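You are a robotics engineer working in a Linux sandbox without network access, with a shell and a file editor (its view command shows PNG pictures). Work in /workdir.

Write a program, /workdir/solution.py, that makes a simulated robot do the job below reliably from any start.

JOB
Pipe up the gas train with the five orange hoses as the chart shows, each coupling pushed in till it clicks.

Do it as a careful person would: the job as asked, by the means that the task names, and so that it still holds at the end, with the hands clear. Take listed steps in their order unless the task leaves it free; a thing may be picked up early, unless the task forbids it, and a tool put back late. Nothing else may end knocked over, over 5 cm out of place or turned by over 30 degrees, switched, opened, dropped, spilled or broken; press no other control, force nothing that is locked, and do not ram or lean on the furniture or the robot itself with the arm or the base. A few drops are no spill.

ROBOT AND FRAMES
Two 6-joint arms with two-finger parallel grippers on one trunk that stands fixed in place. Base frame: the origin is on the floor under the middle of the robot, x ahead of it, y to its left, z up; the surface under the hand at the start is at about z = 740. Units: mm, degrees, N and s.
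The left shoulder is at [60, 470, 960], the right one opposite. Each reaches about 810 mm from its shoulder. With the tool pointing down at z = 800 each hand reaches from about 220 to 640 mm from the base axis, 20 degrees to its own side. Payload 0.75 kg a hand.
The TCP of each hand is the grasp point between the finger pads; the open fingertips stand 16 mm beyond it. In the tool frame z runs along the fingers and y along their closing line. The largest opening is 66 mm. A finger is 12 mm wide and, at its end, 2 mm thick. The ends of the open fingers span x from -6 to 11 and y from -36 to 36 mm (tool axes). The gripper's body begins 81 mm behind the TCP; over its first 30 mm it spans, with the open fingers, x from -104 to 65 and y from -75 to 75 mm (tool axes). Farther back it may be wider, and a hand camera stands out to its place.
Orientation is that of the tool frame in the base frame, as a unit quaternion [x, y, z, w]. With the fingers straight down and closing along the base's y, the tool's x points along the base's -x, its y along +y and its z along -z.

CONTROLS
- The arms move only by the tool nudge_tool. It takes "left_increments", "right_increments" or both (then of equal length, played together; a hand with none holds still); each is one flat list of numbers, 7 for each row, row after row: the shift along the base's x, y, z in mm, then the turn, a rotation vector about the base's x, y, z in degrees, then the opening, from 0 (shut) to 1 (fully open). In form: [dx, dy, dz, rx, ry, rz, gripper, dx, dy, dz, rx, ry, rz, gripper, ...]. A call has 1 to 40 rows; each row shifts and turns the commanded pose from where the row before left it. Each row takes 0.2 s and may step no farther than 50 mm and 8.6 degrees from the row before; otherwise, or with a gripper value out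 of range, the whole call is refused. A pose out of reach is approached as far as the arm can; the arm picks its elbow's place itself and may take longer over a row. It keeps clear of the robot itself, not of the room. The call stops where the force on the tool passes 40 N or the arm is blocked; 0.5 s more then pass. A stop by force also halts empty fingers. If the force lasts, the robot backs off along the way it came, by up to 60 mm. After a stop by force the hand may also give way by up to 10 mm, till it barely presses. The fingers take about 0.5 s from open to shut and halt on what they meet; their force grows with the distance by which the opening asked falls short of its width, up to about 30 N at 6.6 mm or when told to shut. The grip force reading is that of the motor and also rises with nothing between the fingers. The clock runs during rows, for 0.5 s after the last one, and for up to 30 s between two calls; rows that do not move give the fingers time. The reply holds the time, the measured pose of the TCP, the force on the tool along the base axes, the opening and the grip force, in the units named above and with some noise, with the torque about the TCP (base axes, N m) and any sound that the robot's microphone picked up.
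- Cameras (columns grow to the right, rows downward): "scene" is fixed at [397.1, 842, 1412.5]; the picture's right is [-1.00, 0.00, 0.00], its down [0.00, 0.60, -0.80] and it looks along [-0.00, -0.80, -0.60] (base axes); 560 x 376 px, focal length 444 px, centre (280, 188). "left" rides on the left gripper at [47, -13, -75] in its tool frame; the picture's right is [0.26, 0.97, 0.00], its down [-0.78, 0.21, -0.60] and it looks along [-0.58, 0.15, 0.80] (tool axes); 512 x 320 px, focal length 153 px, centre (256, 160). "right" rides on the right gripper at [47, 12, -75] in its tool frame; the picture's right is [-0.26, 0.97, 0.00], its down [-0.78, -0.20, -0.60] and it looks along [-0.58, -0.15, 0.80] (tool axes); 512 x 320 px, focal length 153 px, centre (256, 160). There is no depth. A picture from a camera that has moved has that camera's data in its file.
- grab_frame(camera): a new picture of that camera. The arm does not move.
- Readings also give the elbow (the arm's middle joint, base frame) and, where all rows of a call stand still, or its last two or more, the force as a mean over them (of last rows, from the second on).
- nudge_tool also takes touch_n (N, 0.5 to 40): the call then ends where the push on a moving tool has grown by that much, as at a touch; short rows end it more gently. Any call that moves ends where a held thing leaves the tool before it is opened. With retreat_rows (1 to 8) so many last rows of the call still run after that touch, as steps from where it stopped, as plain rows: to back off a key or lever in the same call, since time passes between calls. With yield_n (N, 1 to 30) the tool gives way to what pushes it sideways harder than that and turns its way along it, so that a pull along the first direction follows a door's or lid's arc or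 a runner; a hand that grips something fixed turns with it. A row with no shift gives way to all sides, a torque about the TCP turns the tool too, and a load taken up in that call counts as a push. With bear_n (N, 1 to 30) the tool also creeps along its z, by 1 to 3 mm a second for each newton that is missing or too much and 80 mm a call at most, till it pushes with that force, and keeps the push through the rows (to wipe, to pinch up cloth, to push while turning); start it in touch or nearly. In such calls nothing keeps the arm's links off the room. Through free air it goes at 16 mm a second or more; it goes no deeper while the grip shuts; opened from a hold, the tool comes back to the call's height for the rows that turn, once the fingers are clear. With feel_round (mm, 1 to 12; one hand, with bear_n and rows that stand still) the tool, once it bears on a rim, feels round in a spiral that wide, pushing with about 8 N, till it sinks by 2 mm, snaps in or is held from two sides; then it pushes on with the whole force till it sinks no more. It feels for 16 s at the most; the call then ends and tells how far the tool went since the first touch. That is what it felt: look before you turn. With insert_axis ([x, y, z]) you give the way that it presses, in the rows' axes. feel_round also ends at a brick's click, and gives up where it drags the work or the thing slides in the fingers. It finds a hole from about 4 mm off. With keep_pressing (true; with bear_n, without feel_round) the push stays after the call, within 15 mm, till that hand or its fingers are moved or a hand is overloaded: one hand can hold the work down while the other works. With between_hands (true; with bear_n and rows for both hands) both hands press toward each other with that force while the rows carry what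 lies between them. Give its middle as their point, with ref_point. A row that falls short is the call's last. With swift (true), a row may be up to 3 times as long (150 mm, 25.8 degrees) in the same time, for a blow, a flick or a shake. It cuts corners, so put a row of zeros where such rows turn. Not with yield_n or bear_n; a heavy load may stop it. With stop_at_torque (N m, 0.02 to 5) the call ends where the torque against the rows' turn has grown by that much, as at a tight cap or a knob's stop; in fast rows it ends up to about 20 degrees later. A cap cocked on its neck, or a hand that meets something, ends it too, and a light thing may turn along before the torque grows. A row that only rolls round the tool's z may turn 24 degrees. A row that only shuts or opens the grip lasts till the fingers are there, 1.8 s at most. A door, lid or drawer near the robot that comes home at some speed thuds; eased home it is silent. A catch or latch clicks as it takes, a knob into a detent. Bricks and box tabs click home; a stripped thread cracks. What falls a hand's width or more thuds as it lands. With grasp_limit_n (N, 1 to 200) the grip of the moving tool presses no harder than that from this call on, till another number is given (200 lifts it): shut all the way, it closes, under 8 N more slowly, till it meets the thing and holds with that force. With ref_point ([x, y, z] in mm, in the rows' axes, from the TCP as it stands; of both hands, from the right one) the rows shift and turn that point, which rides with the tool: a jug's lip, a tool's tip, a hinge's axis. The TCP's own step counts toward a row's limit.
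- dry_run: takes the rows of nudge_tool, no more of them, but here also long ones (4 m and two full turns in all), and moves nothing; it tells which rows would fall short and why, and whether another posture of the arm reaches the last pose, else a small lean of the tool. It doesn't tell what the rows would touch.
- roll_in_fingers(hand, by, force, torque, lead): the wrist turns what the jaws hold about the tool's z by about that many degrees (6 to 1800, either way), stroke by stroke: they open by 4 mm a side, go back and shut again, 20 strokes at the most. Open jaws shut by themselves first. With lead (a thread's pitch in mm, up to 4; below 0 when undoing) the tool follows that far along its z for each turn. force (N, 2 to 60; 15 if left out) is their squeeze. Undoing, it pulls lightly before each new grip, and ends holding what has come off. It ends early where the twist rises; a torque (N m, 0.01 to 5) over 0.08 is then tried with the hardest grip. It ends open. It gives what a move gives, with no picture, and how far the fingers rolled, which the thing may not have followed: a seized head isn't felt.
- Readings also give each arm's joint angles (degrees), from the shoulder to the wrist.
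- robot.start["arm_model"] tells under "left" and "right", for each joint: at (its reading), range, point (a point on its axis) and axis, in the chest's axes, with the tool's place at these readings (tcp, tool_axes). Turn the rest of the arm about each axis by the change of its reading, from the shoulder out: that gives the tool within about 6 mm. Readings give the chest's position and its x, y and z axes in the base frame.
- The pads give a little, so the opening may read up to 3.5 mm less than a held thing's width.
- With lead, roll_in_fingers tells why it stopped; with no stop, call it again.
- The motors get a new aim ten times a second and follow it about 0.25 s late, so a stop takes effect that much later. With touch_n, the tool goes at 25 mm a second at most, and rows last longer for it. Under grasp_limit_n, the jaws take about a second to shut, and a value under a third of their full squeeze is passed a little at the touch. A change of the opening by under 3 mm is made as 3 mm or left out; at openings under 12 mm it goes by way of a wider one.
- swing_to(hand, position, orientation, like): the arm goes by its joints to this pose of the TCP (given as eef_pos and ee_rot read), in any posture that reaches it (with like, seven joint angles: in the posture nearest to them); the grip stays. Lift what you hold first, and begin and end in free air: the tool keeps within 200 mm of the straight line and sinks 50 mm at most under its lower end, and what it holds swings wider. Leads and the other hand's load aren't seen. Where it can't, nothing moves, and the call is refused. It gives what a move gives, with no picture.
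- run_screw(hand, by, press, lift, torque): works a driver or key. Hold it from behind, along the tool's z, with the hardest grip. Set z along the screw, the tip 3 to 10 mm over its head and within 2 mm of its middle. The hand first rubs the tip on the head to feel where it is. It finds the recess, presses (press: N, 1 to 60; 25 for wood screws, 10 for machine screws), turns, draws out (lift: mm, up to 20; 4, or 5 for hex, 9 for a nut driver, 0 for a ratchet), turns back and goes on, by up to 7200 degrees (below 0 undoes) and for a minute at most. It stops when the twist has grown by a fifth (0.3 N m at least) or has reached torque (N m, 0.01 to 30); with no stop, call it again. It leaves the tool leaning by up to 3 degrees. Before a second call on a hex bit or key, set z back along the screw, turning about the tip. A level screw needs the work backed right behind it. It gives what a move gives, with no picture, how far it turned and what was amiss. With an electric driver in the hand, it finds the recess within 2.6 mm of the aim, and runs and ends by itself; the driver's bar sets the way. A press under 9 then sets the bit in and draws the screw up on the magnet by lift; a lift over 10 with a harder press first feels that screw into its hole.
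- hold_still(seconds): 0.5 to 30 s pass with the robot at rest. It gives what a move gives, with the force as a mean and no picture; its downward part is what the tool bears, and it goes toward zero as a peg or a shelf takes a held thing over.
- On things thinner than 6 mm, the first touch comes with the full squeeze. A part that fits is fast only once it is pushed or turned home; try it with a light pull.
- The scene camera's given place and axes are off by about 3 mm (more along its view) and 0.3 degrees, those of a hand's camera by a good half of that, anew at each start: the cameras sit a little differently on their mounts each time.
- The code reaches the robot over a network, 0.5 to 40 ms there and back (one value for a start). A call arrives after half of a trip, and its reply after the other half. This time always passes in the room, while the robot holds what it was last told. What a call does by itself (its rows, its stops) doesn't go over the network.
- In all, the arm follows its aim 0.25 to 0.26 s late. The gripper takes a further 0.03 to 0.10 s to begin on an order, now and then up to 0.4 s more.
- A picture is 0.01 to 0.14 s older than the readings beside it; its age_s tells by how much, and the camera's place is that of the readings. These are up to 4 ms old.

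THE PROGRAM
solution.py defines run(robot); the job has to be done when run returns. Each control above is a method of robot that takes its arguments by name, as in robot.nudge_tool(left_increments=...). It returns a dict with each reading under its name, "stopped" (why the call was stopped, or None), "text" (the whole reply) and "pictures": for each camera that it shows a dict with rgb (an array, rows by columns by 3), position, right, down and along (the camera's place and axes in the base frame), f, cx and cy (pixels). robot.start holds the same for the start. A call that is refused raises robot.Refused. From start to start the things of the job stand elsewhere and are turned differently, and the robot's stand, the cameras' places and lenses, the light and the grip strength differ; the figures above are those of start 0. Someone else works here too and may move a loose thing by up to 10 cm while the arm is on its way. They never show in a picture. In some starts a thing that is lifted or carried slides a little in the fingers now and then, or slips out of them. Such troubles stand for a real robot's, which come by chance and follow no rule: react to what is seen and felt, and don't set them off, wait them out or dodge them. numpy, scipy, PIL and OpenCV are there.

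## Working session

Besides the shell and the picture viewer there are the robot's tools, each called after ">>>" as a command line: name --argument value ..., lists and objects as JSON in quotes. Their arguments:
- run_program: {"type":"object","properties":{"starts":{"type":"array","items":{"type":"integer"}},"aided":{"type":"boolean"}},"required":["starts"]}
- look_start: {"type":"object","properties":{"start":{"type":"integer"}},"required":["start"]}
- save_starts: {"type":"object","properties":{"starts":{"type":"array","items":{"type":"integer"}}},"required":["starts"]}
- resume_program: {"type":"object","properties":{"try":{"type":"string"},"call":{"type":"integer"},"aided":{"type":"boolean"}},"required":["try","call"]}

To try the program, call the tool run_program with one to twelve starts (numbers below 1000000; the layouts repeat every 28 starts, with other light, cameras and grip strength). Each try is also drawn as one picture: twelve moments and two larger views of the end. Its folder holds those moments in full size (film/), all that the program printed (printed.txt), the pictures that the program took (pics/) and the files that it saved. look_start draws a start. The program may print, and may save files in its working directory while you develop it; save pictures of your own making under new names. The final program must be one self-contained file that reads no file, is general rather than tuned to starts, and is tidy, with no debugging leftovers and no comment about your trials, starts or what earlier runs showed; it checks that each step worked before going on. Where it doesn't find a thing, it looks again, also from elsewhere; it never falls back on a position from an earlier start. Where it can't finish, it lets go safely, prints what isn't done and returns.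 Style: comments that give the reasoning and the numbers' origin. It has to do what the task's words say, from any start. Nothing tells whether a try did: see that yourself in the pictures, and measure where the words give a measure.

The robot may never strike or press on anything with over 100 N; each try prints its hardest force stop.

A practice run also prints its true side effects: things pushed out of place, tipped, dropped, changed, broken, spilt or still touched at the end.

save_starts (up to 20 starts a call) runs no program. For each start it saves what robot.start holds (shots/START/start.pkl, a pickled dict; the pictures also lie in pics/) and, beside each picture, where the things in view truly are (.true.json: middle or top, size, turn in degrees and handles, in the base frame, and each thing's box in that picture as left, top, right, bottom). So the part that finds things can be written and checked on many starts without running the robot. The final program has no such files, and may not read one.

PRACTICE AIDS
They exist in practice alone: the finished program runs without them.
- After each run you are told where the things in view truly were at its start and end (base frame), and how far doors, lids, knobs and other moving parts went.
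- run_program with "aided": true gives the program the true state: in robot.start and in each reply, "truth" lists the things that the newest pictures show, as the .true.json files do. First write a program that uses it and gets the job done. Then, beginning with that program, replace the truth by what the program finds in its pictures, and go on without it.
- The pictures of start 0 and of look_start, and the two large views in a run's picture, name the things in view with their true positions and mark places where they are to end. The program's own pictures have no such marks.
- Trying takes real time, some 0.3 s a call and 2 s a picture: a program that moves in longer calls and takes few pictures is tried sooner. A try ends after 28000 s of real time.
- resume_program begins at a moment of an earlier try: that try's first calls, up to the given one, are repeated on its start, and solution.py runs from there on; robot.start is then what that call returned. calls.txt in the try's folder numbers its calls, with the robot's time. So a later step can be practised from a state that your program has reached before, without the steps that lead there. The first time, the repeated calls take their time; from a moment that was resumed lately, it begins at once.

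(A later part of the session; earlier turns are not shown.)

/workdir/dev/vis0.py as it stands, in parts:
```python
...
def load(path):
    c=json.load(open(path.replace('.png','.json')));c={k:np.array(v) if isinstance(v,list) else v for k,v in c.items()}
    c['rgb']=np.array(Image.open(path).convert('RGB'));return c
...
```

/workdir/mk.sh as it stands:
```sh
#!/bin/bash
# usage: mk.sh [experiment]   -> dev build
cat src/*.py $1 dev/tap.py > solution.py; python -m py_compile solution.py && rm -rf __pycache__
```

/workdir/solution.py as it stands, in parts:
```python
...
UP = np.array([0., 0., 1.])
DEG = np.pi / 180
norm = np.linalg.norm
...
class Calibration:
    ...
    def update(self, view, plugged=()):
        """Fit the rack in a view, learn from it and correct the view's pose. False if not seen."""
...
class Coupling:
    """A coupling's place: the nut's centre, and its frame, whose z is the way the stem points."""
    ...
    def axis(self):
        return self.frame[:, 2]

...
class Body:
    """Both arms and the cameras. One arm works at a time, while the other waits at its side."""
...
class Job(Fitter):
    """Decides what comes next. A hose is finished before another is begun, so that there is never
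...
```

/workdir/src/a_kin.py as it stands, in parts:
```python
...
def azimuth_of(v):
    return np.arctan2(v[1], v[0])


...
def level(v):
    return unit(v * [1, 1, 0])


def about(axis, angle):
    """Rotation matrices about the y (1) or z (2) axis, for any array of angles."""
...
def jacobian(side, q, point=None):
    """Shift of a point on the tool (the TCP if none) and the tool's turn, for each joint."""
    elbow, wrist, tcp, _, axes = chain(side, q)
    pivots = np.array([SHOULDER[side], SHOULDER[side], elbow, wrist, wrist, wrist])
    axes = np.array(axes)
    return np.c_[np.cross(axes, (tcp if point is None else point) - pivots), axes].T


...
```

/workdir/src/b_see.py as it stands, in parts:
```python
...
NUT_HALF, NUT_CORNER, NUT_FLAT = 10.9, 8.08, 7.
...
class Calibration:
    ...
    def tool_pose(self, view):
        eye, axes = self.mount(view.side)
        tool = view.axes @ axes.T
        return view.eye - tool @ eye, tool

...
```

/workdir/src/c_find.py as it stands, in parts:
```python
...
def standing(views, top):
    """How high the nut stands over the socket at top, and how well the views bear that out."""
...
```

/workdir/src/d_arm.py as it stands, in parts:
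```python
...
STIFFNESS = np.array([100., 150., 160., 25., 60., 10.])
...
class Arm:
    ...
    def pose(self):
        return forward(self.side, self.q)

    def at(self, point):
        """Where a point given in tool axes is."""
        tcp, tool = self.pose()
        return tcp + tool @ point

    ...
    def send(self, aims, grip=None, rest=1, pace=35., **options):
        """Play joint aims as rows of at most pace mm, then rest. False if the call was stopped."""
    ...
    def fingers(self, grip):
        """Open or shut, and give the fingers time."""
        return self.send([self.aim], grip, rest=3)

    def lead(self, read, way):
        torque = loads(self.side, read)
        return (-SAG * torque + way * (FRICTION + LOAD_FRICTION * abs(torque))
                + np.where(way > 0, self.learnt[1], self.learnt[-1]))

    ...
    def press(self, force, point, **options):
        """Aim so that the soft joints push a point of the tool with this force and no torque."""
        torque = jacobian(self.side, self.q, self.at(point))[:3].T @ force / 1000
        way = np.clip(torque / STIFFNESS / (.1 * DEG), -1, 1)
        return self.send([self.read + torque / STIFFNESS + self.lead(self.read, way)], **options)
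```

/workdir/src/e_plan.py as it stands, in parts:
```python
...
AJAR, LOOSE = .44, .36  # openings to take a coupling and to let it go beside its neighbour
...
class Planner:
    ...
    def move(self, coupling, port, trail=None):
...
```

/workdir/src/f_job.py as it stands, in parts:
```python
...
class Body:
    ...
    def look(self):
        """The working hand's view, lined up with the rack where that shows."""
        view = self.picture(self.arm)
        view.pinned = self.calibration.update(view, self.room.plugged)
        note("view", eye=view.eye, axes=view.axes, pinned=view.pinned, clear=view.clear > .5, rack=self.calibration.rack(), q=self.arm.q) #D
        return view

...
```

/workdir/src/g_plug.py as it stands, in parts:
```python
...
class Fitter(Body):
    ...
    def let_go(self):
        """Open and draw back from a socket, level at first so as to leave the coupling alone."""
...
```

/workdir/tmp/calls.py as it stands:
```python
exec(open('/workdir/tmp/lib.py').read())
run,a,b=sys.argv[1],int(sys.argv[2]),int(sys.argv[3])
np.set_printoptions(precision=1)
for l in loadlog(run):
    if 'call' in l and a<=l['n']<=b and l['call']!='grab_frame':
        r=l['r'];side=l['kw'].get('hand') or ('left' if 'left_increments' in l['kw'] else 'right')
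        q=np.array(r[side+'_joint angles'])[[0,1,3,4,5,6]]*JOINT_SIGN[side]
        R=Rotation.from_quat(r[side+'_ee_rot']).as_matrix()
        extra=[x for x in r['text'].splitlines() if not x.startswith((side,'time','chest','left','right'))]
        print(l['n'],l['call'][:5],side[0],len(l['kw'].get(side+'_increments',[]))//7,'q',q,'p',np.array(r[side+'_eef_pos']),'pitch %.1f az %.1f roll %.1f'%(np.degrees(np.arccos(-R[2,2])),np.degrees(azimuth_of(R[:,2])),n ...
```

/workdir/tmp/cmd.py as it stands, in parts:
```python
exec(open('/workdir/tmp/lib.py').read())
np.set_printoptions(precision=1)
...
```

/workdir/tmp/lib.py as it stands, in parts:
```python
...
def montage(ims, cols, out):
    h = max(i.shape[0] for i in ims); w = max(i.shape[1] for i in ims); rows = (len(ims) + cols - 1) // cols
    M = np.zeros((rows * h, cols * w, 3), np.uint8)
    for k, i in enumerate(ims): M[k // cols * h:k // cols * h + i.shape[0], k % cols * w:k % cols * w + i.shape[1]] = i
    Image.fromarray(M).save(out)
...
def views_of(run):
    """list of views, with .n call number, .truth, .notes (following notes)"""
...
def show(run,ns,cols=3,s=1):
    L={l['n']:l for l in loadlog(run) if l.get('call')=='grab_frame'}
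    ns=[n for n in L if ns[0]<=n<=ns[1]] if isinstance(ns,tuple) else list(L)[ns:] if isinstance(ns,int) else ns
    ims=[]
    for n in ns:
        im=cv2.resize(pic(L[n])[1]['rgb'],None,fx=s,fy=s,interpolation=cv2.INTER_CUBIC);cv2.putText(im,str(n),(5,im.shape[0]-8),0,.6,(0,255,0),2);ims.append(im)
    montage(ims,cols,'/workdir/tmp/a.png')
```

```bash
cd /workdir && cat > dev/tap.py <<'EOF'


import pickle as _pk, time as _tm, traceback as _tb, builtins as _bi, copy as _cp
np.set_printoptions(precision=1, suppress=True, linewidth=190, legacy='1.25')
LOG = []; _out = open('out.txt', 'w'); _tap = []; _job = []
def print(*a): _bi.print('[%d]' % (_tap[0].n if _tap else 0), *a, file=_out, flush=True)
def note(tag, **kw): LOG.append(dict(note=tag, **kw))
def _plain(o):
    if isinstance(o, Coupling): return ('Coupling', dict(o.__dict__))
    return o
def snapshot():
    if not _job: return None
    j = _job[0]; skip = ('robot', 'calibration', 'room', 'arms', 'arm')
    return _cp.deepcopy(dict(job={k: _plain(v) for k, v in j.__dict__.items() if k not in skip}, side=j.arm.side, cal=j.calibration.__dict__,
        room={k: v for k, v in j.room.__dict__.items() if k not in skip}, arms={s: {k: v for k, v in a.__dict__.items() if k not in skip} for s, a in j.arms.items()}))
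def restore(robot, S):
    start = robot.start; robot.start = _pk.load(open('/workdir/shots/0/start.pkl', 'rb'))
    j = Job(robot); robot.start = start
    for k, v in S['job'].items():
        if isinstance(v, tuple) and v[:1] == ('Coupling',): c = Coupling(UP, UP); c.__dict__.update(v[1]); v = c
        setattr(j, k, v)
    j.calibration.__dict__.update(S['cal']); j.room.__dict__.update(S['room'])
    for s, a in j.arms.items(): a.__dict__.update(S['arms'][s])
    j.arm = j.arms[S['side']]
    return j
def resumed(robot, run, n):
    L = _pk.load(open('/workdir/runs/%s/log.pkl' % run, 'rb')); robot.n = n
    return restore(robot, [l for l in L if l.get('n') == n + 1][0]['before'])
class Tap:
    def __init__(s, robot):
        s._r = robot; s.start = robot.start; s.Refused = robot.Refused; s.n = 0; s.truth = robot.start.get('truth'); _tap.append(s); s.time = 0
    def __getattr__(s, name):
        f = getattr(s._r, name)
        def call(**kw):
            t = _tm.time(); before = snapshot()
            try: r = f(**kw)
            except s.Refused as e: print('REFUSED', name, e); raise
            s.n += 1
            keep = {k: v for k, v in r.items() if k != 'pictures'}
            if r.get('pictures'):
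                keep['pictures'] = {c: {**{k: v for k, v in p.items() if k != 'rgb'}, 'png': cv2.imencode('.png', p['rgb'])[1]} for c, p in r['pictures'].items()}
                s.truth = r.get('truth')
            s.time = r.get('time', s.time)
            LOG.append(dict(call=name, kw=kw, r=keep, n=s.n, real=_tm.time() - t, before=before)); s.last = r
            return r
        return call
def _truth(self, tag, c):
    T = [t for t in (_tap[0].truth or []) if t['name'] == 'hose coupling']
    if T:
        t = min(T, key=lambda t: norm(t['centre'] - c.centre))
        print('      true', tag, t['centre'], 'seen-true', c.centre - t['centre'], 'tilt true', t['tilt'], 'seen %.0f' % (np.arccos(abs(c.axis[2])) / DEG))
Body.truth = _truth
_init = Job.__init__
def _hook(self, robot): _init(self, robot); _job[:] = [self]
Job.__init__ = _hook
_run = run
def run(robot):
    t = _tm.time(); tap = Tap(robot)
    try: _run(tap)
    except Exception: print(_tb.format_exc()); _bi.print(_tb.format_exc()[-300:])
    finally:
        _pk.dump(LOG, open('log.pkl', 'wb')); _bi.print('real %.0f s, %d calls' % (_tm.time() - t, tap.n))
EOF
./mk.sh; mkdir -p tmp/rp; cat > tmp/replay.py <<'EOF'
import sys,os,pickle,cv2,shutil
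run=sys.argv[1];os.chdir('/workdir/tmp/rp')
L=[l for l in pickle.load(open(f'/workdir/runs/{run}/log.pkl','rb')) if 'call' in l]
class R:
    class Refused(Exception):pass
    start=pickle.load(open('/workdir/shots/%s/start.pkl'%run.split('start')[1],'rb'));k=0
    def __getattr__(s,name):
        def f(**kw):
            l=L[s.k];s.k+=1;assert l['call']==name,(s.k,name);r=dict(l['r'])
            if 'pictures' in r: r['pictures']={c:{**p,'rgb':cv2.imdecode(p['png'],1)} for c,p in r['pictures'].items()}
            return r
        return f
g={};exec(open('/workdir/solution.py').read(),g);g['run'](R())
if g['_tap'][0].n==len(L): shutil.copy('log.pkl',f'/workdir/runs/{run}/log.pkl');print('replaced')
EOF
(python tmp/replay.py 015_start0; python tmp/replay.py 015_start1) 2>&1 | tail; python tmp/calls.py 015_start0 254 277 | cut -c1-150; grep -E "closed" runs/015_start[01]/out.txt;  awk -F'[][]' '($2>=292 && $2<=322)' runs/015_start1/out.txt | cut -c1-200
```

```text
real 31 s, 576 calls
replaced
real 18 s, 438 calls
replaced
254 nudge l 3 q [-39.8  27.7 104.  -81.4 -34.4  59.4] p [554.3 203.2 901.6] pitch 61.1 az 0.0 roll 1.5 w 12.8 29.8 F [0.3, -0.1, 2.9] T [0.05, 0.07, -
255 nudge l 3 q [-39.8  27.4 104.2 -81.5 -34.2  59.5] p [553.4 203.4 902.2] pitch 60.8 az -0.3 roll 1.4 w 12.8 30.0 F [4.2, -3.7, -4.2] T [0.04, -0.04
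256 nudge l 2 q [-39.8  27.5 104.2 -81.  -34.2  59.1] p [553.9 202.9 902.5] pitch 61.1 az -0.4 roll 1.4 w 12.8 30.2 F [-4.1, 3.1, 2.2] T [0.03, 0.0, -
257 nudge l 3 q [-39.6  27.5 104.  -81.1 -34.   59.7] p [555.7 204.  903.7] pitch 61.2 az -0.5 roll 1.6 w 12.8 29.7 F [0.1, 0.0, -4.0] T [0.01, 0.0, 0
258 nudge l 2 q [-39.6  27.4 104.  -81.3 -34.1  59.4] p [555.4 204.4 903.6] pitch 61.1 az -0.2 roll 1.3 w 12.8 30.1 F [4.4, -3.1, -4.1] T [-0.06, 0.03
260 nudge l 4 q [-39.8  27.6 104.3 -81.5 -34.5  59.3] p [553.3 205.  900.7] pitch 60.8 az 0.2 roll 1.6 w 12.8 30.2 F [1.2, 0.1, 2.0] T [-0.06, 0.03, -
261 nudge l 5 q [-39.8  27.6 103.9 -82.1 -34.4  59.7] p [554.3 203.6 902.3] pitch 60.8 az 0.0 roll 1.2 w 12.8 30.0 F [-0.5, 0.6, -3.8] T [-0.03, 0.01,
262 nudge l 3 q [-39.8  27.6 104.1 -81.7 -34.5  59.2] p [553.7 203.9 901.7] pitch 60.9 az 0.1 roll 1.1 w 12.8 30.4 F [3.8, -2.3, -3.3] T [-0.07, 0.05,
263 nudge l 8 q [-39.8  28.  104.4 -80.1 -34.5  58.2] p [553.8 203.3 898.5] pitch 61.2 az -0.3 roll 1.6 w 12.8 30.4 F [0.4, 0.1, 2.0] T [0.03, 0.05, -
264 nudge l 3 q [-39.8  28.  104.4 -80.1 -34.5  58.4] p [553.7 203.4 898.6] pitch 61.2 az -0.1 roll 1.9 w 12.8 29.8 F [2.78, -1.15, 7.3] T [-0.13, -0.
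265 nudge l 8 q [-39.8  27.5 104.2 -80.6 -34.4  59.4] p [554.4 202.8 903.7] pitch 61.3 az -0.4 roll 1.9 w 12.8 30.3 F [0.6, -1.0, -3.3] T [-0.01, 0.06
266 nudge l 4 q [-39.8  27.6 104.1 -80.6 -34.4  59.3] p [554.9 203.3 902.5] pitch 61.3 az -0.4 roll 1.9 w 12.8 30.4 F [-3.8, 2.6, 1.1] T [0.05, 0.0, 0
267 nudge l 2 q [-39.7  27.7 103.8 -81.5 -34.3  59.7] p [555.4 203.7 902.6] pitch 61.1 az -0.1 roll 1.5 w 12.8 29.9 F [-4.2, 3.5, 0.2] T [0.04, -0.06,
268 nudge l 2 q [-39.7  27.7 103.8 -81.5 -34.3  59.7] p [555.5 203.6 902.1] pitch 61.1 az -0.2 roll 1.6 w 12.8 30.3 F [-4.3, 3.5, 1.5] T [0.01, 0.0, 0
269 nudge l 3 q [-39.6  27.9 103.9 -81.4 -34.4  59.7] p [555.5 205.1 900. ] pitch 60.8 az 0.1 roll 1.9 w 12.8 30.3 F [1.0, -2.0, 2.8] T [-0.04, 0.08, 
270 nudge l 5 q [-39.6  27.5 103.9 -81.5 -34.1  59.6] p [555.5 204.1 903.2] pitch 61.1 az -0.2 roll 1.3 w 12.8 30.6 F [0.3, 0.9, -3.5] T [0.02, -0.06,
271 nudge l 8 q [-39.7  28.4 103.7 -80.4 -34.4  58.4] p [556.1 202.2 898.5] pitch 61.2 az -0.3 roll 1.4 w 12.8 29.8 F [-3.4, 5.1, 1.9] T [-0.06, 0.01,
272 nudge l 3 q [-39.8  28.4 103.7 -80.4 -34.5  58.4] p [556.2 202.3 898.5] pitch 61.2 az -0.1 roll 1.5 w 12.8 30.4 F [1.57, -0.43, 9.04] T [0.02, 0.0
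273 nudge l 8 q [-39.6  27.9 103.3 -82.  -34.4  60.3] p [557.2 203.3 902.8] pitch 61.1 az 0.1 roll 1.7 w 12.8 29.9 F [-0.6, 0.2, -3.7] T [-0.02, 0.0, 
274 nudge l 3 q [-39.6  27.8 103.9 -81.3 -34.4  59.6] p [555.8 204.2 901.6] pitch 61.1 az 0.0 roll 1.8 w 12.8 29.7 F [4.4, -4.3, -3.7] T [0.02, -0.09,
275 nudge l 2 q [-39.6  27.8 103.9 -81.3 -34.4  59.6] p [555.7 204.3 901.7] pitch 61.1 az 0.0 roll 1.8 w 12.8 29.5 F [5.2, -4.2, -3.2] T [0.01, -0.06,
276 nudge l 9 q [-39.6  28.2 104.1 -80.4 -34.4  58.8] p [555.4 204.6 897.6] pitch 60.9 az -0.1 roll 1.9 w 12.8 30.0 F [0.1, 1.1, 4.0] T [0.02, -0.02, 
277 nudge l 3 q [-39.6  28.3 104.1 -80.9 -34.1  59.1] p [554.6 204.5 894.8] pitch 60.4 az 0.0 roll 2.0 w 12.8 30.2 F [3.06, -0.99, 6.5] T [-0.1, -0.15
runs/015_start0/out.txt:[38]    closed 14.5
runs/015_start0/out.txt:[86]    closed 13.0
runs/015_start0/out.txt:[142]    closed 14.5
runs/015_start0/out.txt:[247]    closed 13.0
runs/015_start0/out.txt:[311]    closed 14.5
runs/015_start0/out.txt:[397]    closed 13.0
runs/015_start0/out.txt:[474]    closed 14.5
runs/015_start1/out.txt:[36]    closed 14.4
runs/015_start1/out.txt:[88]    closed 13.7
runs/015_start1/out.txt:[132]    closed 14.4
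runs/015_start1/out.txt:[343]    closed 12.6
[292]       again [ 2.7 -0.  -3. ] [ 5.5 -5.6  8.4]
[295]       true held [553.0, -18.0, 885.0] seen-true [-3.3  5.1 -0.4] tilt true 6 seen 10
[295]    held 5 [0.59, 0.53, 0.28, 0.47, 0.38, 0.64, 0.25, 0.26] [ 2.3  0.2 19.4] slant 65.6 side 0.9
[295]    sight True [  0.6 101.    0.9] miss [ 4.3  0.6 -4.4] tilt [10.   0.7] fk-seen [ 0.8 -0.5 -0.3]
[301]       true held [554.0, -19.0, 893.0] seen-true [-4.2  5.2 -1.8] tilt true 6 seen 1
[301]    held 0 [0.78, 0.77, 0.43, 0.42, 0.61, 0.72, 0.26, 0.27] [ 3.   0.1 19.7] slant 65.5 side -0.2
[301]    sight True [ 0.6 97.   1.6] miss [ 0.9 -0.8  1.8] tilt [ 0.6 -1.2] fk-seen [ 0.2 -0.4 -0.7]
[308]    spot [0. 0.] landed [ 0.3 -0.2 -2.1] pressed [-0.5  0.  -5.1] [ 1.1 -0.4  6.3]
[309]       again [-0.5  0.  -6. ] [ 1.1 -0.1  9.1]
[310]    push 6 [-0.5  0.2 -6.4] [ 2.6 -1.3 10.8] 
[311]    push 7 [-0.8  0.2 -7.5] [ 2.2 -1.6 12.8] 
[312]    push 9 [-0.6 -0.  -7.7] [ 0.7 -0.5 16.9] 
[313]    push 11 [-0.6 -0.1 -7.8] [ 2.1 -0.8 19.7] 
[314]    push 13 [-0.8 -0.2 -7.9] [ 1.6 -0.9 22.2] 
[315]    push 15 [-0.8 -0.3 -8.6] [ 4.4 -2.8 22.3] 
[316]    push 17 [ -2.4   0.3 -13.3] [ 2.4 -1.1 24.5] 
[317] STOP left stopped in row 3 (left hand): the held thing left the tool; the commanded pose is now the measured one time: 415.4
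[317]    push 19 [ -7.6   5.5 -29.7] [-6.5  7.5 29.8] 
[322] SEATED DRYER OUT False [0.5 5.4 0.6]
```

```bash
cd /workdir && cat > dev/e9.py <<'EOF'

def run(robot):
    case = {294: 0}
    t = robot.start['time']
    run_, n, port = [c for c in [('015_start0', 281, 'WASHER OUT'), ('015_start0', 444, 'NITROGEN OUT'), ('015_start1', 312, 'DRYER OUT')]
                     if abs([l for l in _pk.load(open('/workdir/runs/%s/log.pkl' % c[0], 'rb')) if l.get('n') == c[1]][0]['r']['time'] - t) < 5][0]
    job = resumed(robot, run_, n); arm = job.arm; top = job.room.port(port)
    def peek(tag):
        view = job.look(); T = min([t for t in robot.truth if t['name'] == 'hose coupling'], key=lambda t: norm(t['centre'] - top))
        print(tag, T['centre'], T['tilt'], T['yaw'], standing([view], top), 'tcp', arm.pose()[0] - top, arm.width); return view
    peek('pushed 9')
    arm.press(np.zeros(3), job.held.tip); peek('relaxed')
    arm.fingers(LOOSE); view = peek('open')
    gap = standing([view], top)[1]
    corner = np.array([9.5, 0, 16.]); tcp, tool = job.calibration.tool_pose(view); ahead = level(tool[:, 2])
    goal = top + UP * (2 * NUT_HALF + gap + 3) + ahead * 3.5 + arm.pose()[0] - tcp
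    arm.move(goal, None, corner, 1., pace=10.); peek('raised')
    arm.fingers(0.); peek('shut'); arm.heard = ''
    point = corner + (-ahead * 3.5 - UP * 30) @ arm.pose()[1]; p0 = arm.at(point)
    for force in (4, 6, 8, 10, 12, 14, 16, 18, 20, 22, 24, 26):
        arm.press(-UP * force, point, rest=2)
        print('push', force, (arm.at(point) - p0) @ about(2, azimuth_of(ahead)), arm.force @ about(2, azimuth_of(ahead)), arm.heard); peek('   ')
        if arm.heard or arm.stopped or norm(arm.force) > 34: break
    arm.press(np.zeros(3), point); job.let_go(); peek('end')
EOF
./mk.sh dev/e9.py
```

```text
(no output)
```

>>> resume_program --try "015_start0" --call 281 --aided true

```text
start 0: the program ran to its end; ended at 384 s after 37 calls; force stops 0; side effects: none; picture: runs/016_start0/film.png
truly, at the start (base frame, mm): gas hose middle [286.0, 160.0, 744.0]; hose coupling middle [273.0, 341.0, 747.0], turned 3.0 degrees; hose coupling middle [295.0, -21.0, 747.0], turned -177.0 degrees; gas hose middle [381.0, 18.0, 744.0]; hose coupling middle [412.0, 197.0, 747.0], turned -10.0 degrees; hose coupling middle [343.0, -160.0, 747.0], turned 168.0 degrees; gas hose middle [490.0, 121.0, 744.0]; hose coupling middle [487.0, 301.0, 747.0], turned 5.0 degrees; hose coupling middle [464.0, -58.0, 747.0], turned 169.0 degrees; gas hose middle [433.0, -101.0, 744.0]; hose coupling middle [444.0, 81.0, 747.0], turned -5.0 degrees; hose coupling middle [427.0, -282.0, 747.0], turned 180.0 degrees; gas hose middle [465.0, 189.0, 745.0]; hose coupling middle [440.0, 369.0, 747.0], turned 6.0 degrees; hose coupling middle [493.0, 10.0, 748.0], turned -169.0 degrees; hose chart middle [755.0, 175.0, 913.0], turned -107.0 degrees
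truly, at the end (base frame, mm): gas hose middle [553.0, 119.0, 967.0]; hose coupling middle [553.0, 211.0, 882.0], turned 117.0 degrees; hose coupling middle [555.0, 25.0, 877.0], turned 130.0 degrees; gas hose middle [560.0, 176.0, 968.0]; hose coupling middle [555.0, 255.0, 877.0], turned 95.0 degrees; hose coupling middle [555.0, 95.0, 877.0], turned 138.0 degrees; gas hose middle [490.0, 121.0, 744.0]; hose coupling middle [487.0, 301.0, 747.0], turned 5.0 degrees; hose coupling middle [464.0, -58.0, 747.0], turned 169.0 degrees; gas hose middle [433.0, -101.0, 744.0]; hose coupling middle [444.0, 81.0, 747.0], turned -5.0 degrees; hose coupling middle [427.0, -282.0, 747.0], turned 180.0 degrees; gas hose middle [465.0, 189.0, 745.0]; hose coupling middle [440.0, 369.0, 747.0], turned 7.0 degrees; hose coupling middle [493.0, 10.0, 748.0], turned -169.0 degrees; hose chart middle [755.0, 175.0, 913.0], turned -107.0 degrees
real 29 s, 318 calls
```

```bash
cd /workdir && cat runs/016_start0/out.txt; python - <<'EOF'
exec(open('/workdir/tmp/lib.py').read())
V=views_of('016_start0');ims=[]
for v in V[:6]+V[-4:]:
    im=cv2.resize(np.clip(v.image[40:200,200:320]*1.2,0,255).astype(np.uint8),None,fx=3,fy=3,interpolation=cv2.INTER_CUBIC)[::-1,::-1].copy();cv2.putText(im,str(v.n),(5,20),0,.6,(0,255,0),2);ims.append(im)
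montage(ims,5,'tmp/a.png')
EOF
```

```text
[282] pushed 9 [553.0, 210.0, 883.0] 6 116.0 [0.6 6.  0.8] tcp [-2.6  0.5 27.3] 12.8
[284] relaxed [553.0, 210.0, 883.0] 6 116.0 [0.7 5.6 0.8] tcp [-2.9  0.1 27.2] 12.8
[286] open [553.0, 210.0, 883.0] 5 116.0 [0.7 5.8 0.8] tcp [-2.2 -0.9 28.4] 23.8
[291] raised [553.0, 210.0, 883.0] 5 116.0 [0.7 5.3 0.6] tcp [-5.3  0.2 46.4] 23.8
[293] shut [553.0, 210.0, 883.0] 5 116.0 [0.6 5.  0.6] tcp [-5.4  0.1 46.2] 7.3
[294] push 4 [-0.1  0.1 -0.1] [ 1.2 -1.   7.9] 
[295]     [553.0, 210.0, 883.0] 5 115.0 [0.7 5.3 0.7] tcp [-5.5 -0.  46.1] 7.3
[296] push 6 [-0.   0.4 -0.7] [ 2.9 -1.9 11.8] 
[297]     [553.0, 210.0, 883.0] 5 115.0 [0.6 4.5 0.7] tcp [-5.5  0.2 45.5] 7.3
[298] push 8 [ 0.1  0.5 -0.6] [ 1.4 -0.9 15.9] 
[299]     [553.0, 210.0, 883.0] 5 115.0 [0.6 4.8 0.7] tcp [-5.4  0.1 45.5] 7.3
[300] push 10 [ 0.1  0.7 -0.7] [ 3.  -0.2 17.9] 
[301]     [553.0, 210.0, 883.0] 5 115.0 [0.6 4.7 0.7] tcp [-5.4  0.2 45.5] 7.3
[302] push 12 [ 0.2  0.8 -0.7] [ 4.8 -2.5 20.3] 
[303]     [553.0, 210.0, 883.0] 5 115.0 [0.7 4.9 0.7] tcp [-5.3  0.3 45.5] 7.3
[304] push 14 [ 0.1  1.2 -0.8] [ 2.8  0.2 24.3] 
[305]     [553.0, 211.0, 883.0] 5 116.0 [0.6 4.8 0.6] tcp [-5.3  0.8 45.4] 7.3
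[306] push 16 [ 0.2  1.2 -0.9] [ 4.  -1.  27.7] 
[307]     [553.0, 211.0, 883.0] 5 116.0 [0.6 4.9 0.6] tcp [-5.2  1.2 45.3] 7.3
[308] push 18 [-0.1  2.1 -1.3] [ 5.5 -1.  27.5] 
[309]     [553.0, 211.0, 883.0] 6 117.0 [0.6 4.8 0.7] tcp [-5.4  2.1 44.9] 7.5
[310] push 20 [-0.2  2.3 -1.6] [ 7.7 -2.5 31.1] 
[311]     [553.0, 211.0, 882.0] 6 117.0 [0.6 4.4 0.7] tcp [-5.3  2.4 44.6] 7.5
[312] push 22 [-0.2  2.1 -1.7] [ 7.4 -2.4 34. ] 
[313]     [553.0, 211.0, 882.0] 6 118.0 [0.6 4.5 0.6] tcp [-5.2  2.5 44.5] 7.5
[318] end [553.0, 211.0, 882.0] 5 117.0 [0.7 6.1 0.7] tcp [-100.3    1.9   66. ] 23.3
```

View /workdir/tmp/a.png

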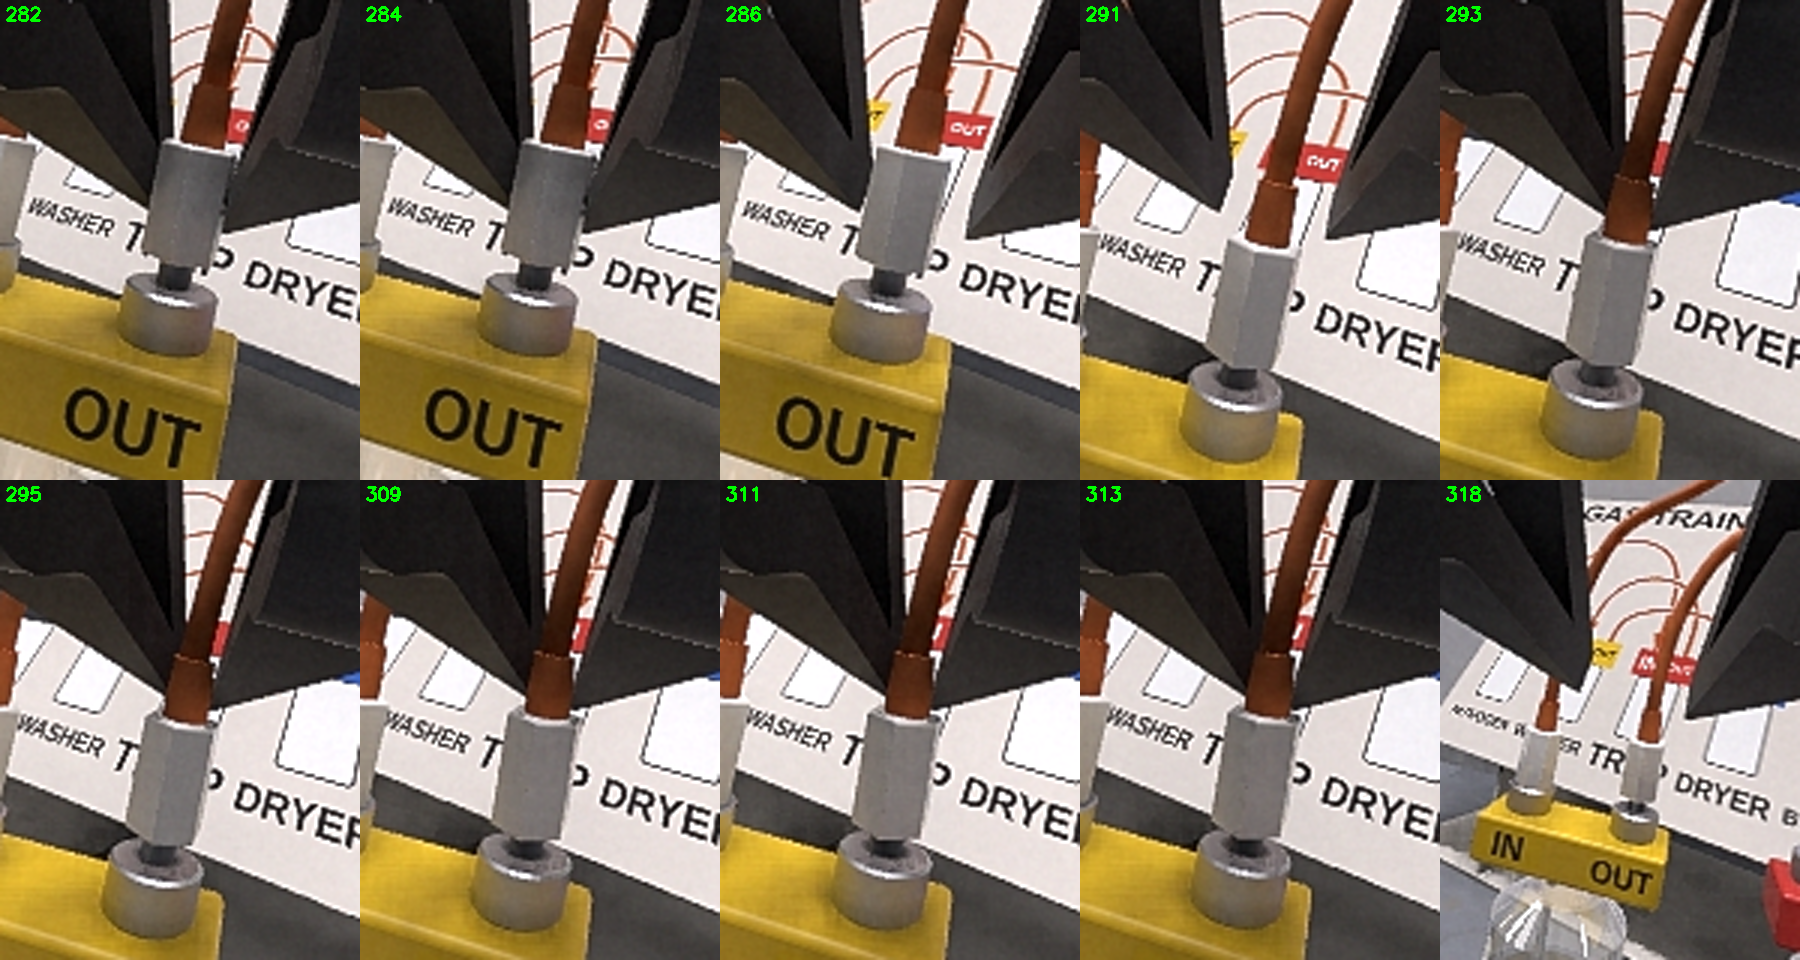

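```bash
cd /workdir && cat > dev/e9.py <<'EOF'

def presses(arm, forces, point, **options):
    J = jacobian(arm.side, arm.q, arm.at(point))[:3]; aims = []
    for force in forces:
        torque = J.T @ force / 1000
        aims.append(arm.read + torque / STIFFNESS + arm.lead(arm.read, 0 * torque))
    return arm.send(aims, **options)

def run(robot):
    t = robot.start['time']
    run_, n, port = [c for c in [('015_start0', 281, 'WASHER OUT'), ('015_start0', 444, 'NITROGEN OUT'), ('015_start1', 312, 'DRYER OUT')]
                     if abs([l for l in _pk.load(open('/workdir/runs/%s/log.pkl' % c[0], 'rb')) if l.get('n') == c[1]][0]['r']['time'] - t) < 5][0]
    job = resumed(robot, run_, n); arm = job.arm; top = job.room.port(port)
    def peek(tag):
        view = job.look(); T = min([t for t in robot.truth if t['name'] == 'hose coupling'], key=lambda t: norm(t['centre'] - top))
        print(tag, T['centre'], T['tilt'], T['yaw'], standing([view], top), 'tcp', arm.pose()[0] - top, arm.width); return view
    peek('pushed 9'); point = job.held.tip; p0 = arm.at(point); arm.heard = ''
    F = about(2, azimuth_of(arm.pose()[1][:, 2]))
    for down, stir in ((5, 4), (5, 6), (6, 8), (9, 6), (12, 6), (14, 6), (16, 6), (18, 6)):
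        for a, b in ((1, 0), (-1, 0), (0, 1), (0, -1), (0, 0)):
            presses(arm, [F @ [a * stir, b * stir, -down]], point, rest=2)
            print('   down', down, 'stir', a * stir, b * stir, (arm.at(point) - p0) @ F, arm.force @ F, arm.heard)
            if arm.heard: break
        peek('')
        if arm.heard or arm.stopped or norm(arm.force) > 34: break
    arm.press(np.zeros(3), point); job.let_go(); peek('end')
EOF
./mk.sh dev/e9.py
```

```text
(no output)
```

>>> resume_program --try "015_start0" --call 281 --aided true

```text
start 0: the program ran to its end; ended at 403 s after 48 calls; force stops 0; side effects: none; picture: runs/017_start0/film.png
truly, at the start (base frame, mm): gas hose middle [286.0, 160.0, 744.0]; hose coupling middle [273.0, 341.0, 747.0], turned 3.0 degrees; hose coupling middle [295.0, -21.0, 747.0], turned -177.0 degrees; gas hose middle [381.0, 18.0, 744.0]; hose coupling middle [412.0, 197.0, 747.0], turned -10.0 degrees; hose coupling middle [343.0, -160.0, 747.0], turned 168.0 degrees; gas hose middle [490.0, 121.0, 744.0]; hose coupling middle [487.0, 301.0, 747.0], turned 5.0 degrees; hose coupling middle [464.0, -58.0, 747.0], turned 169.0 degrees; gas hose middle [433.0, -101.0, 744.0]; hose coupling middle [444.0, 81.0, 747.0], turned -5.0 degrees; hose coupling middle [427.0, -282.0, 747.0], turned 180.0 degrees; gas hose middle [465.0, 189.0, 745.0]; hose coupling middle [440.0, 369.0, 747.0], turned 6.0 degrees; hose coupling middle [493.0, 10.0, 748.0], turned -169.0 degrees; hose chart middle [755.0, 175.0, 913.0], turned -107.0 degrees
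truly, at the end (base frame, mm): gas hose middle [557.0, 121.0, 965.0]; hose coupling middle [555.0, 211.0, 878.0], turned 126.0 degrees; hose coupling middle [555.0, 25.0, 877.0], turned 130.0 degrees; gas hose middle [560.0, 176.0, 968.0]; hose coupling middle [555.0, 255.0, 877.0], turned 95.0 degrees; hose coupling middle [555.0, 95.0, 877.0], turned 138.0 degrees; gas hose middle [490.0, 121.0, 744.0]; hose coupling middle [487.0, 301.0, 747.0], turned 5.0 degrees; hose coupling middle [464.0, -58.0, 747.0], turned 169.0 degrees; gas hose middle [433.0, -101.0, 744.0]; hose coupling middle [444.0, 81.0, 747.0], turned -5.0 degrees; hose coupling middle [427.0, -282.0, 747.0], turned 180.0 degrees; gas hose middle [465.0, 189.0, 745.0]; hose coupling middle [440.0, 369.0, 747.0], turned 7.0 degrees; hose coupling middle [493.0, 10.0, 748.0], turned -169.0 degrees; hose chart middle [755.0, 175.0, 913.0], turned -107.0 degrees
real 48 s, 329 calls
```

>>> resume_program --try "015_start1" --call 312 --aided true

```text
start 1: the program ran to its end; ended at 464 s after 54 calls; force stops 1, the hardest at 60 N; side effects: none; picture: runs/018_start1/film.png
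truly, at the start (base frame, mm): gas hose middle [279.0, 209.0, 744.0]; hose coupling middle [266.0, 390.0, 747.0], turned 3.0 degrees; hose coupling middle [288.0, 28.0, 747.0], turned -177.0 degrees; gas hose middle [423.0, 7.0, 744.0]; hose coupling middle [403.0, 187.0, 747.0], turned 8.0 degrees; hose coupling middle [429.0, -174.0, 747.0], turned -179.0 degrees; gas hose middle [326.0, 119.0, 744.0]; hose coupling middle [358.0, 298.0, 747.0], turned -11.0 degrees; hose coupling middle [291.0, -59.0, 747.0], turned 169.0 degrees; gas hose middle [407.0, 0.0, 747.0]; hose coupling middle [441.0, 178.0, 748.0], turned -11.0 degrees; hose coupling middle [370.0, -178.0, 747.0], turned 169.0 degrees; gas hose middle [463.0, 167.0, 744.0]; hose coupling middle [459.0, 348.0, 747.0], turned 1.0 degrees; hose coupling middle [464.0, -15.0, 747.0], turned -179.0 degrees; hose chart middle [763.0, -70.0, 913.0], turned -92.0 degrees
truly, at the end (base frame, mm): gas hose middle [279.0, 209.0, 744.0]; hose coupling middle [266.0, 390.0, 747.0], turned 3.0 degrees; hose coupling middle [288.0, 28.0, 747.0], turned -177.0 degrees; gas hose middle [423.0, 7.0, 744.0]; hose coupling middle [403.0, 187.0, 747.0], turned 8.0 degrees; hose coupling middle [429.0, -174.0, 747.0], turned -178.0 degrees; gas hose middle [545.0, 240.0, 959.0]; hose coupling middle [555.0, 140.0, 877.0], turned 48.0 degrees; gas hose middle [496.0, -113.0, 897.0]; hose coupling middle [555.0, -21.0, 883.0], turned 6.0 degrees; hose coupling middle [440.0, -189.0, 763.0], turned 103.0 degrees; gas hose middle [463.0, 167.0, 744.0]; hose coupling middle [459.0, 348.0, 747.0], turned 1.0 degrees; hose coupling middle [464.0, -15.0, 747.0], turned -179.0 degrees; hose chart middle [763.0, -70.0,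 913.0], turned -92.0 degrees; yellow tray middle [400.0, -505.0, 757.0], turned -90.0 degrees
real 55 s, 366 calls
```

```bash
cd /workdir && cat runs/017_start0/out.txt runs/018_start1/out.txt
```

```text
[282] pushed 9 [553.0, 210.0, 883.0] 6 116.0 [0.6 6.2 0.8] tcp [-2.6  0.5 27.3] 12.8
[283]    down 5 stir 4 0 [-0.2 -0.2 -0.1] [-2.8  0.7  4.4] 
[284]    down 5 stir -4 0 [-0.4 -0.  -0. ] [ 5.5 -0.1  5.6] 
[285]    down 5 stir 0 4 [-0.5  0.1  0. ] [ 4.9 -4.1  3.8] 
[286]    down 5 stir 0 -4 [-0.4 -0.2 -0.2] [0.8 3.8 4.5] 
[287]    down 5 stir 0 0 [-0.5 -0.1 -0.1] [1.9 0.5 5.2] 
[288]  [553.0, 211.0, 883.0] 6 117.0 [0.6 5.3 0.8] tcp [-2.7  0.7 27.3] 12.8
[289]    down 5 stir 6 0 [-0.4 -0.4 -0.2] [-3.7  0.4  3.4] 
[290]    down 5 stir -6 0 [-0.8 -0.  -0.2] [ 6.9 -0.   6.7] 
[291]    down 5 stir 0 6 [-0.9  0.1 -0.1] [ 5.9 -7.   3. ] 
[292]    down 5 stir 0 -6 [-0.8 -0.4 -0.4] [-0.1  6.   5.4] 
[293]    down 5 stir 0 0 [-0.9 -0.4 -0.3] [2.  0.8 4.6] 
[294]  [553.0, 211.0, 883.0] 6 119.0 [0.6 5.2 0.8] tcp [-2.6  0.9 27.1] 12.5
[295]    down 6 stir 8 0 [-0.5 -0.7 -0.3] [-6.7  1.6  4.6] 
[296]    down 6 stir -8 0 [-0.9 -0.3 -0.6] [7.6 0.2 8.2] 
[297]    down 6 stir 0 8 [-1.2 -0.  -0.6] [ 5.7 -7.8  4.6] 
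[298]    down 6 stir 0 -8 [-1.1 -0.8 -1.2] [-1.   8.7  7.4] 
[299]    down 6 stir 0 0 [-1.1 -0.7 -1.1] [-0.8  1.9  7.4] 
[300]  [553.0, 211.0, 883.0] 6 120.0 [0.6 5.1 0.8] tcp [-2.3  0.8 26.4] 12.5
[301]    down 9 stir 6 0 [-1.  -0.7 -1.1] [-3.6  0.6  8.1] 
[302]    down 9 stir -6 0 [-1.4 -0.4 -1.2] [ 8.3 -0.2 11.3] 
[303]    down 9 stir 0 6 [-1.6 -0.1 -1.2] [ 5.7 -5.6  9.2] 
[304]    down 9 stir 0 -6 [-1.5 -0.3 -1.6] [ 0.3  6.3 10.9] 
[305]    down 9 stir 0 0 [-1.4 -0.3 -1.5] [ 0.   2.  11.4] 
[306]  [553.0, 211.0, 882.0] 6 122.0 [0.6 4.7 0.7] tcp [-2.   1.9 26. ] 12.5
[307]    down 12 stir 6 0 [-1.1 -0.3 -2.2] [-4.7  1.5 13.8] 
[308]    down 12 stir -6 0 [-1.4 -0.1 -2.4] [ 7.   0.7 16.5] 
[309]    down 12 stir 0 6 [-1.5 -0.1 -2.4] [ 5.2 -6.  13.2] 
[310]    down 12 stir 0 -6 [-1.5 -0.5 -2.8] [ 0.   6.7 15.5] 
[311]    down 12 stir 0 0 [-1.8 -0.6 -2.9] [ 1.8  0.6 14.8] 
[312]  [553.0, 211.0, 881.0] 5 124.0 [0.6 3.3 0.8] tcp [-1.5  2.2 24.5] 12.5
[313]    down 14 stir 6 0 [-1.7 -0.7 -3. ] [-3.3  1.4 16. ] 
[314]    down 14 stir -6 0 [-2.1 -0.7 -3.1] [ 7.4  0.3 19.7] 
[315]    down 14 stir 0 6 [-2.4 -0.4 -3.1] [ 6.8 -6.1 16.7] 
[316]    down 14 stir 0 -6 [-2.1 -1.1 -3.7] [-0.3  6.8 18.3] 
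[317]    down 14 stir 0 0 [-2.2 -1.  -3.8] [ 1.7  1.1 18.9] 
[318]  [554.0, 211.0, 880.0] 4 125.0 [0.6 3.3 0.8] tcp [-0.9  2.4 23.6] 12.5
[319]    down 16 stir 6 0 [-1.9 -1.1 -3.9] [-3.1  1.  18.6] 
[320]    down 16 stir -6 0 [-3.1 -1.1 -5. ] [ 7.4  0.7 21.3] 
[321]    down 16 stir 0 6 [-3.2 -0.7 -5.1] [ 5.4 -4.7 18.9] 
[322]    down 16 stir 0 -6 [-2.9 -1.6 -7.2] [ 3.5  5.9 18.2] 
[323]    down 16 stir 0 0 [-3.  -1.6 -7.7] [ 2.4  0.7 19. ] heard: snap
[324]  [555.0, 211.0, 878.0] 3 126.0 [0.6 0.5 0.7] tcp [-0.3  2.6 19.5] 12.8
[329] end [555.0, 211.0, 878.0] 2 126.0 [0.7 0.6 0.7] tcp [-97.1  -1.6  43.2] 23.8
[313] pushed 9 [554.0, -17.0, 884.0] 7 21.0 [0.6 6.1 0.5] tcp [-12.4  11.   27. ] 12.6
[314]    down 5 stir 4 0 [-0.1  0.2  0.4] [-2.3  0.3  6.5] 
[315]    down 5 stir -4 0 [-0.   0.1  0.3] [5.5 0.2 8. ] 
[316]    down 5 stir 0 4 [-0.4  0.7  0.3] [ 4.1 -2.8  5.9] 
[317]    down 5 stir 0 -4 [-0.  -0.2  0.5] [3.5 2.8 6.2] 
[318]    down 5 stir 0 0 [-0.2  0.2  0.3] [ 1.8 -0.4  6.8] 
[319]  [553.0, -18.0, 884.0] 7 20.0 [0.6 6.5 0.6] tcp [-12.6  11.   27.4] 12.6
[320]    down 5 stir 6 0 [-0.2  0.4  0.6] [-2.5  0.2  4.4] 
[321]    down 5 stir -6 0 [-0.2  0.1  0.5] [11.3  0.4  6.9] 
[322]    down 5 stir 0 6 [-0.5  0.9  0.3] [ 6.3 -4.5  4.4] 
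[323]    down 5 stir 0 -6 [-0.  -0.4  0.8] [7.3 5.  5.4] 
[324]    down 5 stir 0 0 [-0.4  0.2  0.6] [ 7.1 -0.   3.9] 
[325]  [553.0, -18.0, 884.0] 7 19.0 [0.7 6.2 0.5] tcp [-13.   10.7  27.7] 12.6
[326]    down 6 stir 8 0 [-0.5  0.4  0.7] [-0.4  0.6  3.2] 
[327]    down 6 stir -8 0 [-0.5  0.1  0.4] [14.9  0.2  7.9] 
[328]    down 6 stir 0 8 [-0.9  1.2  0.2] [ 1.4 -5.5  7. ] 
[329]    down 6 stir 0 -8 [-0.1 -0.7  0.8] [12.2  5.5  5.8] 
[330]    down 6 stir 0 0 [-0.7  0.4  0.3] [3.  0.5 6.7] 
[331]  [553.0, -18.0, 884.0] 7 19.0 [0.6 6.2 0.5] tcp [-13.   10.9  27.5] 12.6
[332]    down 9 stir 6 0 [-0.5  0.5  0.2] [-3.8  0.3 11.1] 
[333]    down 9 stir -6 0 [-0.6  0.2  0.1] [ 6.9  0.4 13.7] 
[334]    down 9 stir 0 6 [-0.7  1.  -0.1] [-0.  -4.  12.9] 
[335]    down 9 stir 0 -6 [-0.4 -0.4  0.1] [ 4.1  4.4 12. ] 
[336]    down 9 stir 0 0 [-0.7  0.3 -0.1] [ 6.4 -0.4 10.7] 
[337]  [553.0, -18.0, 884.0] 7 19.0 [0.7 6.2 0.5] tcp [-12.8  10.8  27.3] 12.6
[338]    down 12 stir 6 0 [-0.5  0.4 -0.2] [ 0.  -0.2 14.3] 
[339]    down 12 stir -6 0 [-0.5  0.  -0.3] [ 9.1  0.9 17.2] 
[340]    down 12 stir 0 6 [-0.8  1.1 -0.5] [ 8.  -4.2 14.6] 
[341]    down 12 stir 0 -6 [-0.3 -0.4 -0.2] [ 8.3  4.3 14.5] 
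[342]    down 12 stir 0 0 [-0.6 -0.  -0.6] [11.1  0.3 14.1] 
[343]  [553.0, -18.0, 883.0] 7 18.0 [0.7 6.4 0.5] tcp [-12.8  10.4  26.8] 12.6
[344]    down 14 stir 6 0 [-0.5  0.2 -0.6] [ 4.  -0.3 16.7] 
[345]    down 14 stir -6 0 [-0.5 -0.1 -0.9] [12.7  0.1 19.4] 
[346]    down 14 stir 0 6 [-1.1  1.2 -1. ] [ 7.1 -4.3 17.4] 
[347]    down 14 stir 0 -6 [-0.9 -0.5 -0.8] [10.3  4.  17.1] 
[348]    down 14 stir 0 0 [-1.   0.3 -1.3] [ 7.3  0.9 18.2] 
[349]  [553.0, -18.0, 883.0] 7 17.0 [0.6 6.2 0.5] tcp [-13.   10.5  26.2] 12.6
[350]    down 16 stir 6 0 [-0.9  0.6 -1.2] [ 1.8 -0.6 19.7] 
[351]    down 16 stir -6 0 [-1.2  0.2 -2. ] [ 9.6  1.1 21.8] 
[352]    down 16 stir 0 6 [-1.8  1.3 -2.8] [ 6.4 -3.3 21.2] 
[353]    down 16 stir 0 -6 [-1.6 -0.6 -3.3] [ 7.1  4.6 21.3] 
[354]    down 16 stir 0 0 [-1.8  0.1 -3.8] [ 7.2  1.4 21.8] 
[355]  [553.0, -18.0, 883.0] 7 17.0 [0.6 6.1 0.4] tcp [-13.3  11.   23.8] 12.6
[356]    down 18 stir 6 0 [-2.   0.4 -3.9] [ 0.9  0.6 22.7] 
[357]    down 18 stir -6 0 [-4.  -0.3 -8.6] [ 7.7  1.  23.6] 
[358] STOP left stopped in row 3 (left hand): the force on the tool passed its limit at 60 N (the readings are from after the stop); the commanded pose is now the measured one time: 456.1
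left_eef_pos: [534.4, 0.3, 881.9]
left_ee_rot: [0.271, 0.808, -0.191, 0.487]
left_ft_force: [-0.9, 2.0, 2.4]
left_mean force: [-8.57, 5.86, 23.57]
left_torque: [0.14, 0.05, -0.11]
left_grip_width: 0.0
left_finger_force: 25.8
left_joint angles: [46.4, 41.8, 0.0, 83.1, 36.6, -9.8, -30.4]
l
[358]    down 18 stir 0 6 [-10.    1.1 -21. ] [-10.3  -1.   23.6] 
[359]    down 18 stir 0 -6 [-10.3  -0.7 -21.5] [16.8  4.9 15.1] 
[360]    down 18 stir 0 0 [-10.8  -0.3 -21.7] [13.8  0.4 15.8] 
[361]  [555.0, -21.0, 883.0] 4 6.0 [ 0.7 -0.6  0. ] tcp [-18.4  16.1   6.6] 0.0
[366] end [555.0, -21.0, 883.0] 4 6.0 [0.6 6.2 0.6] tcp [-89.2  55.1  56.5] 24.1
```

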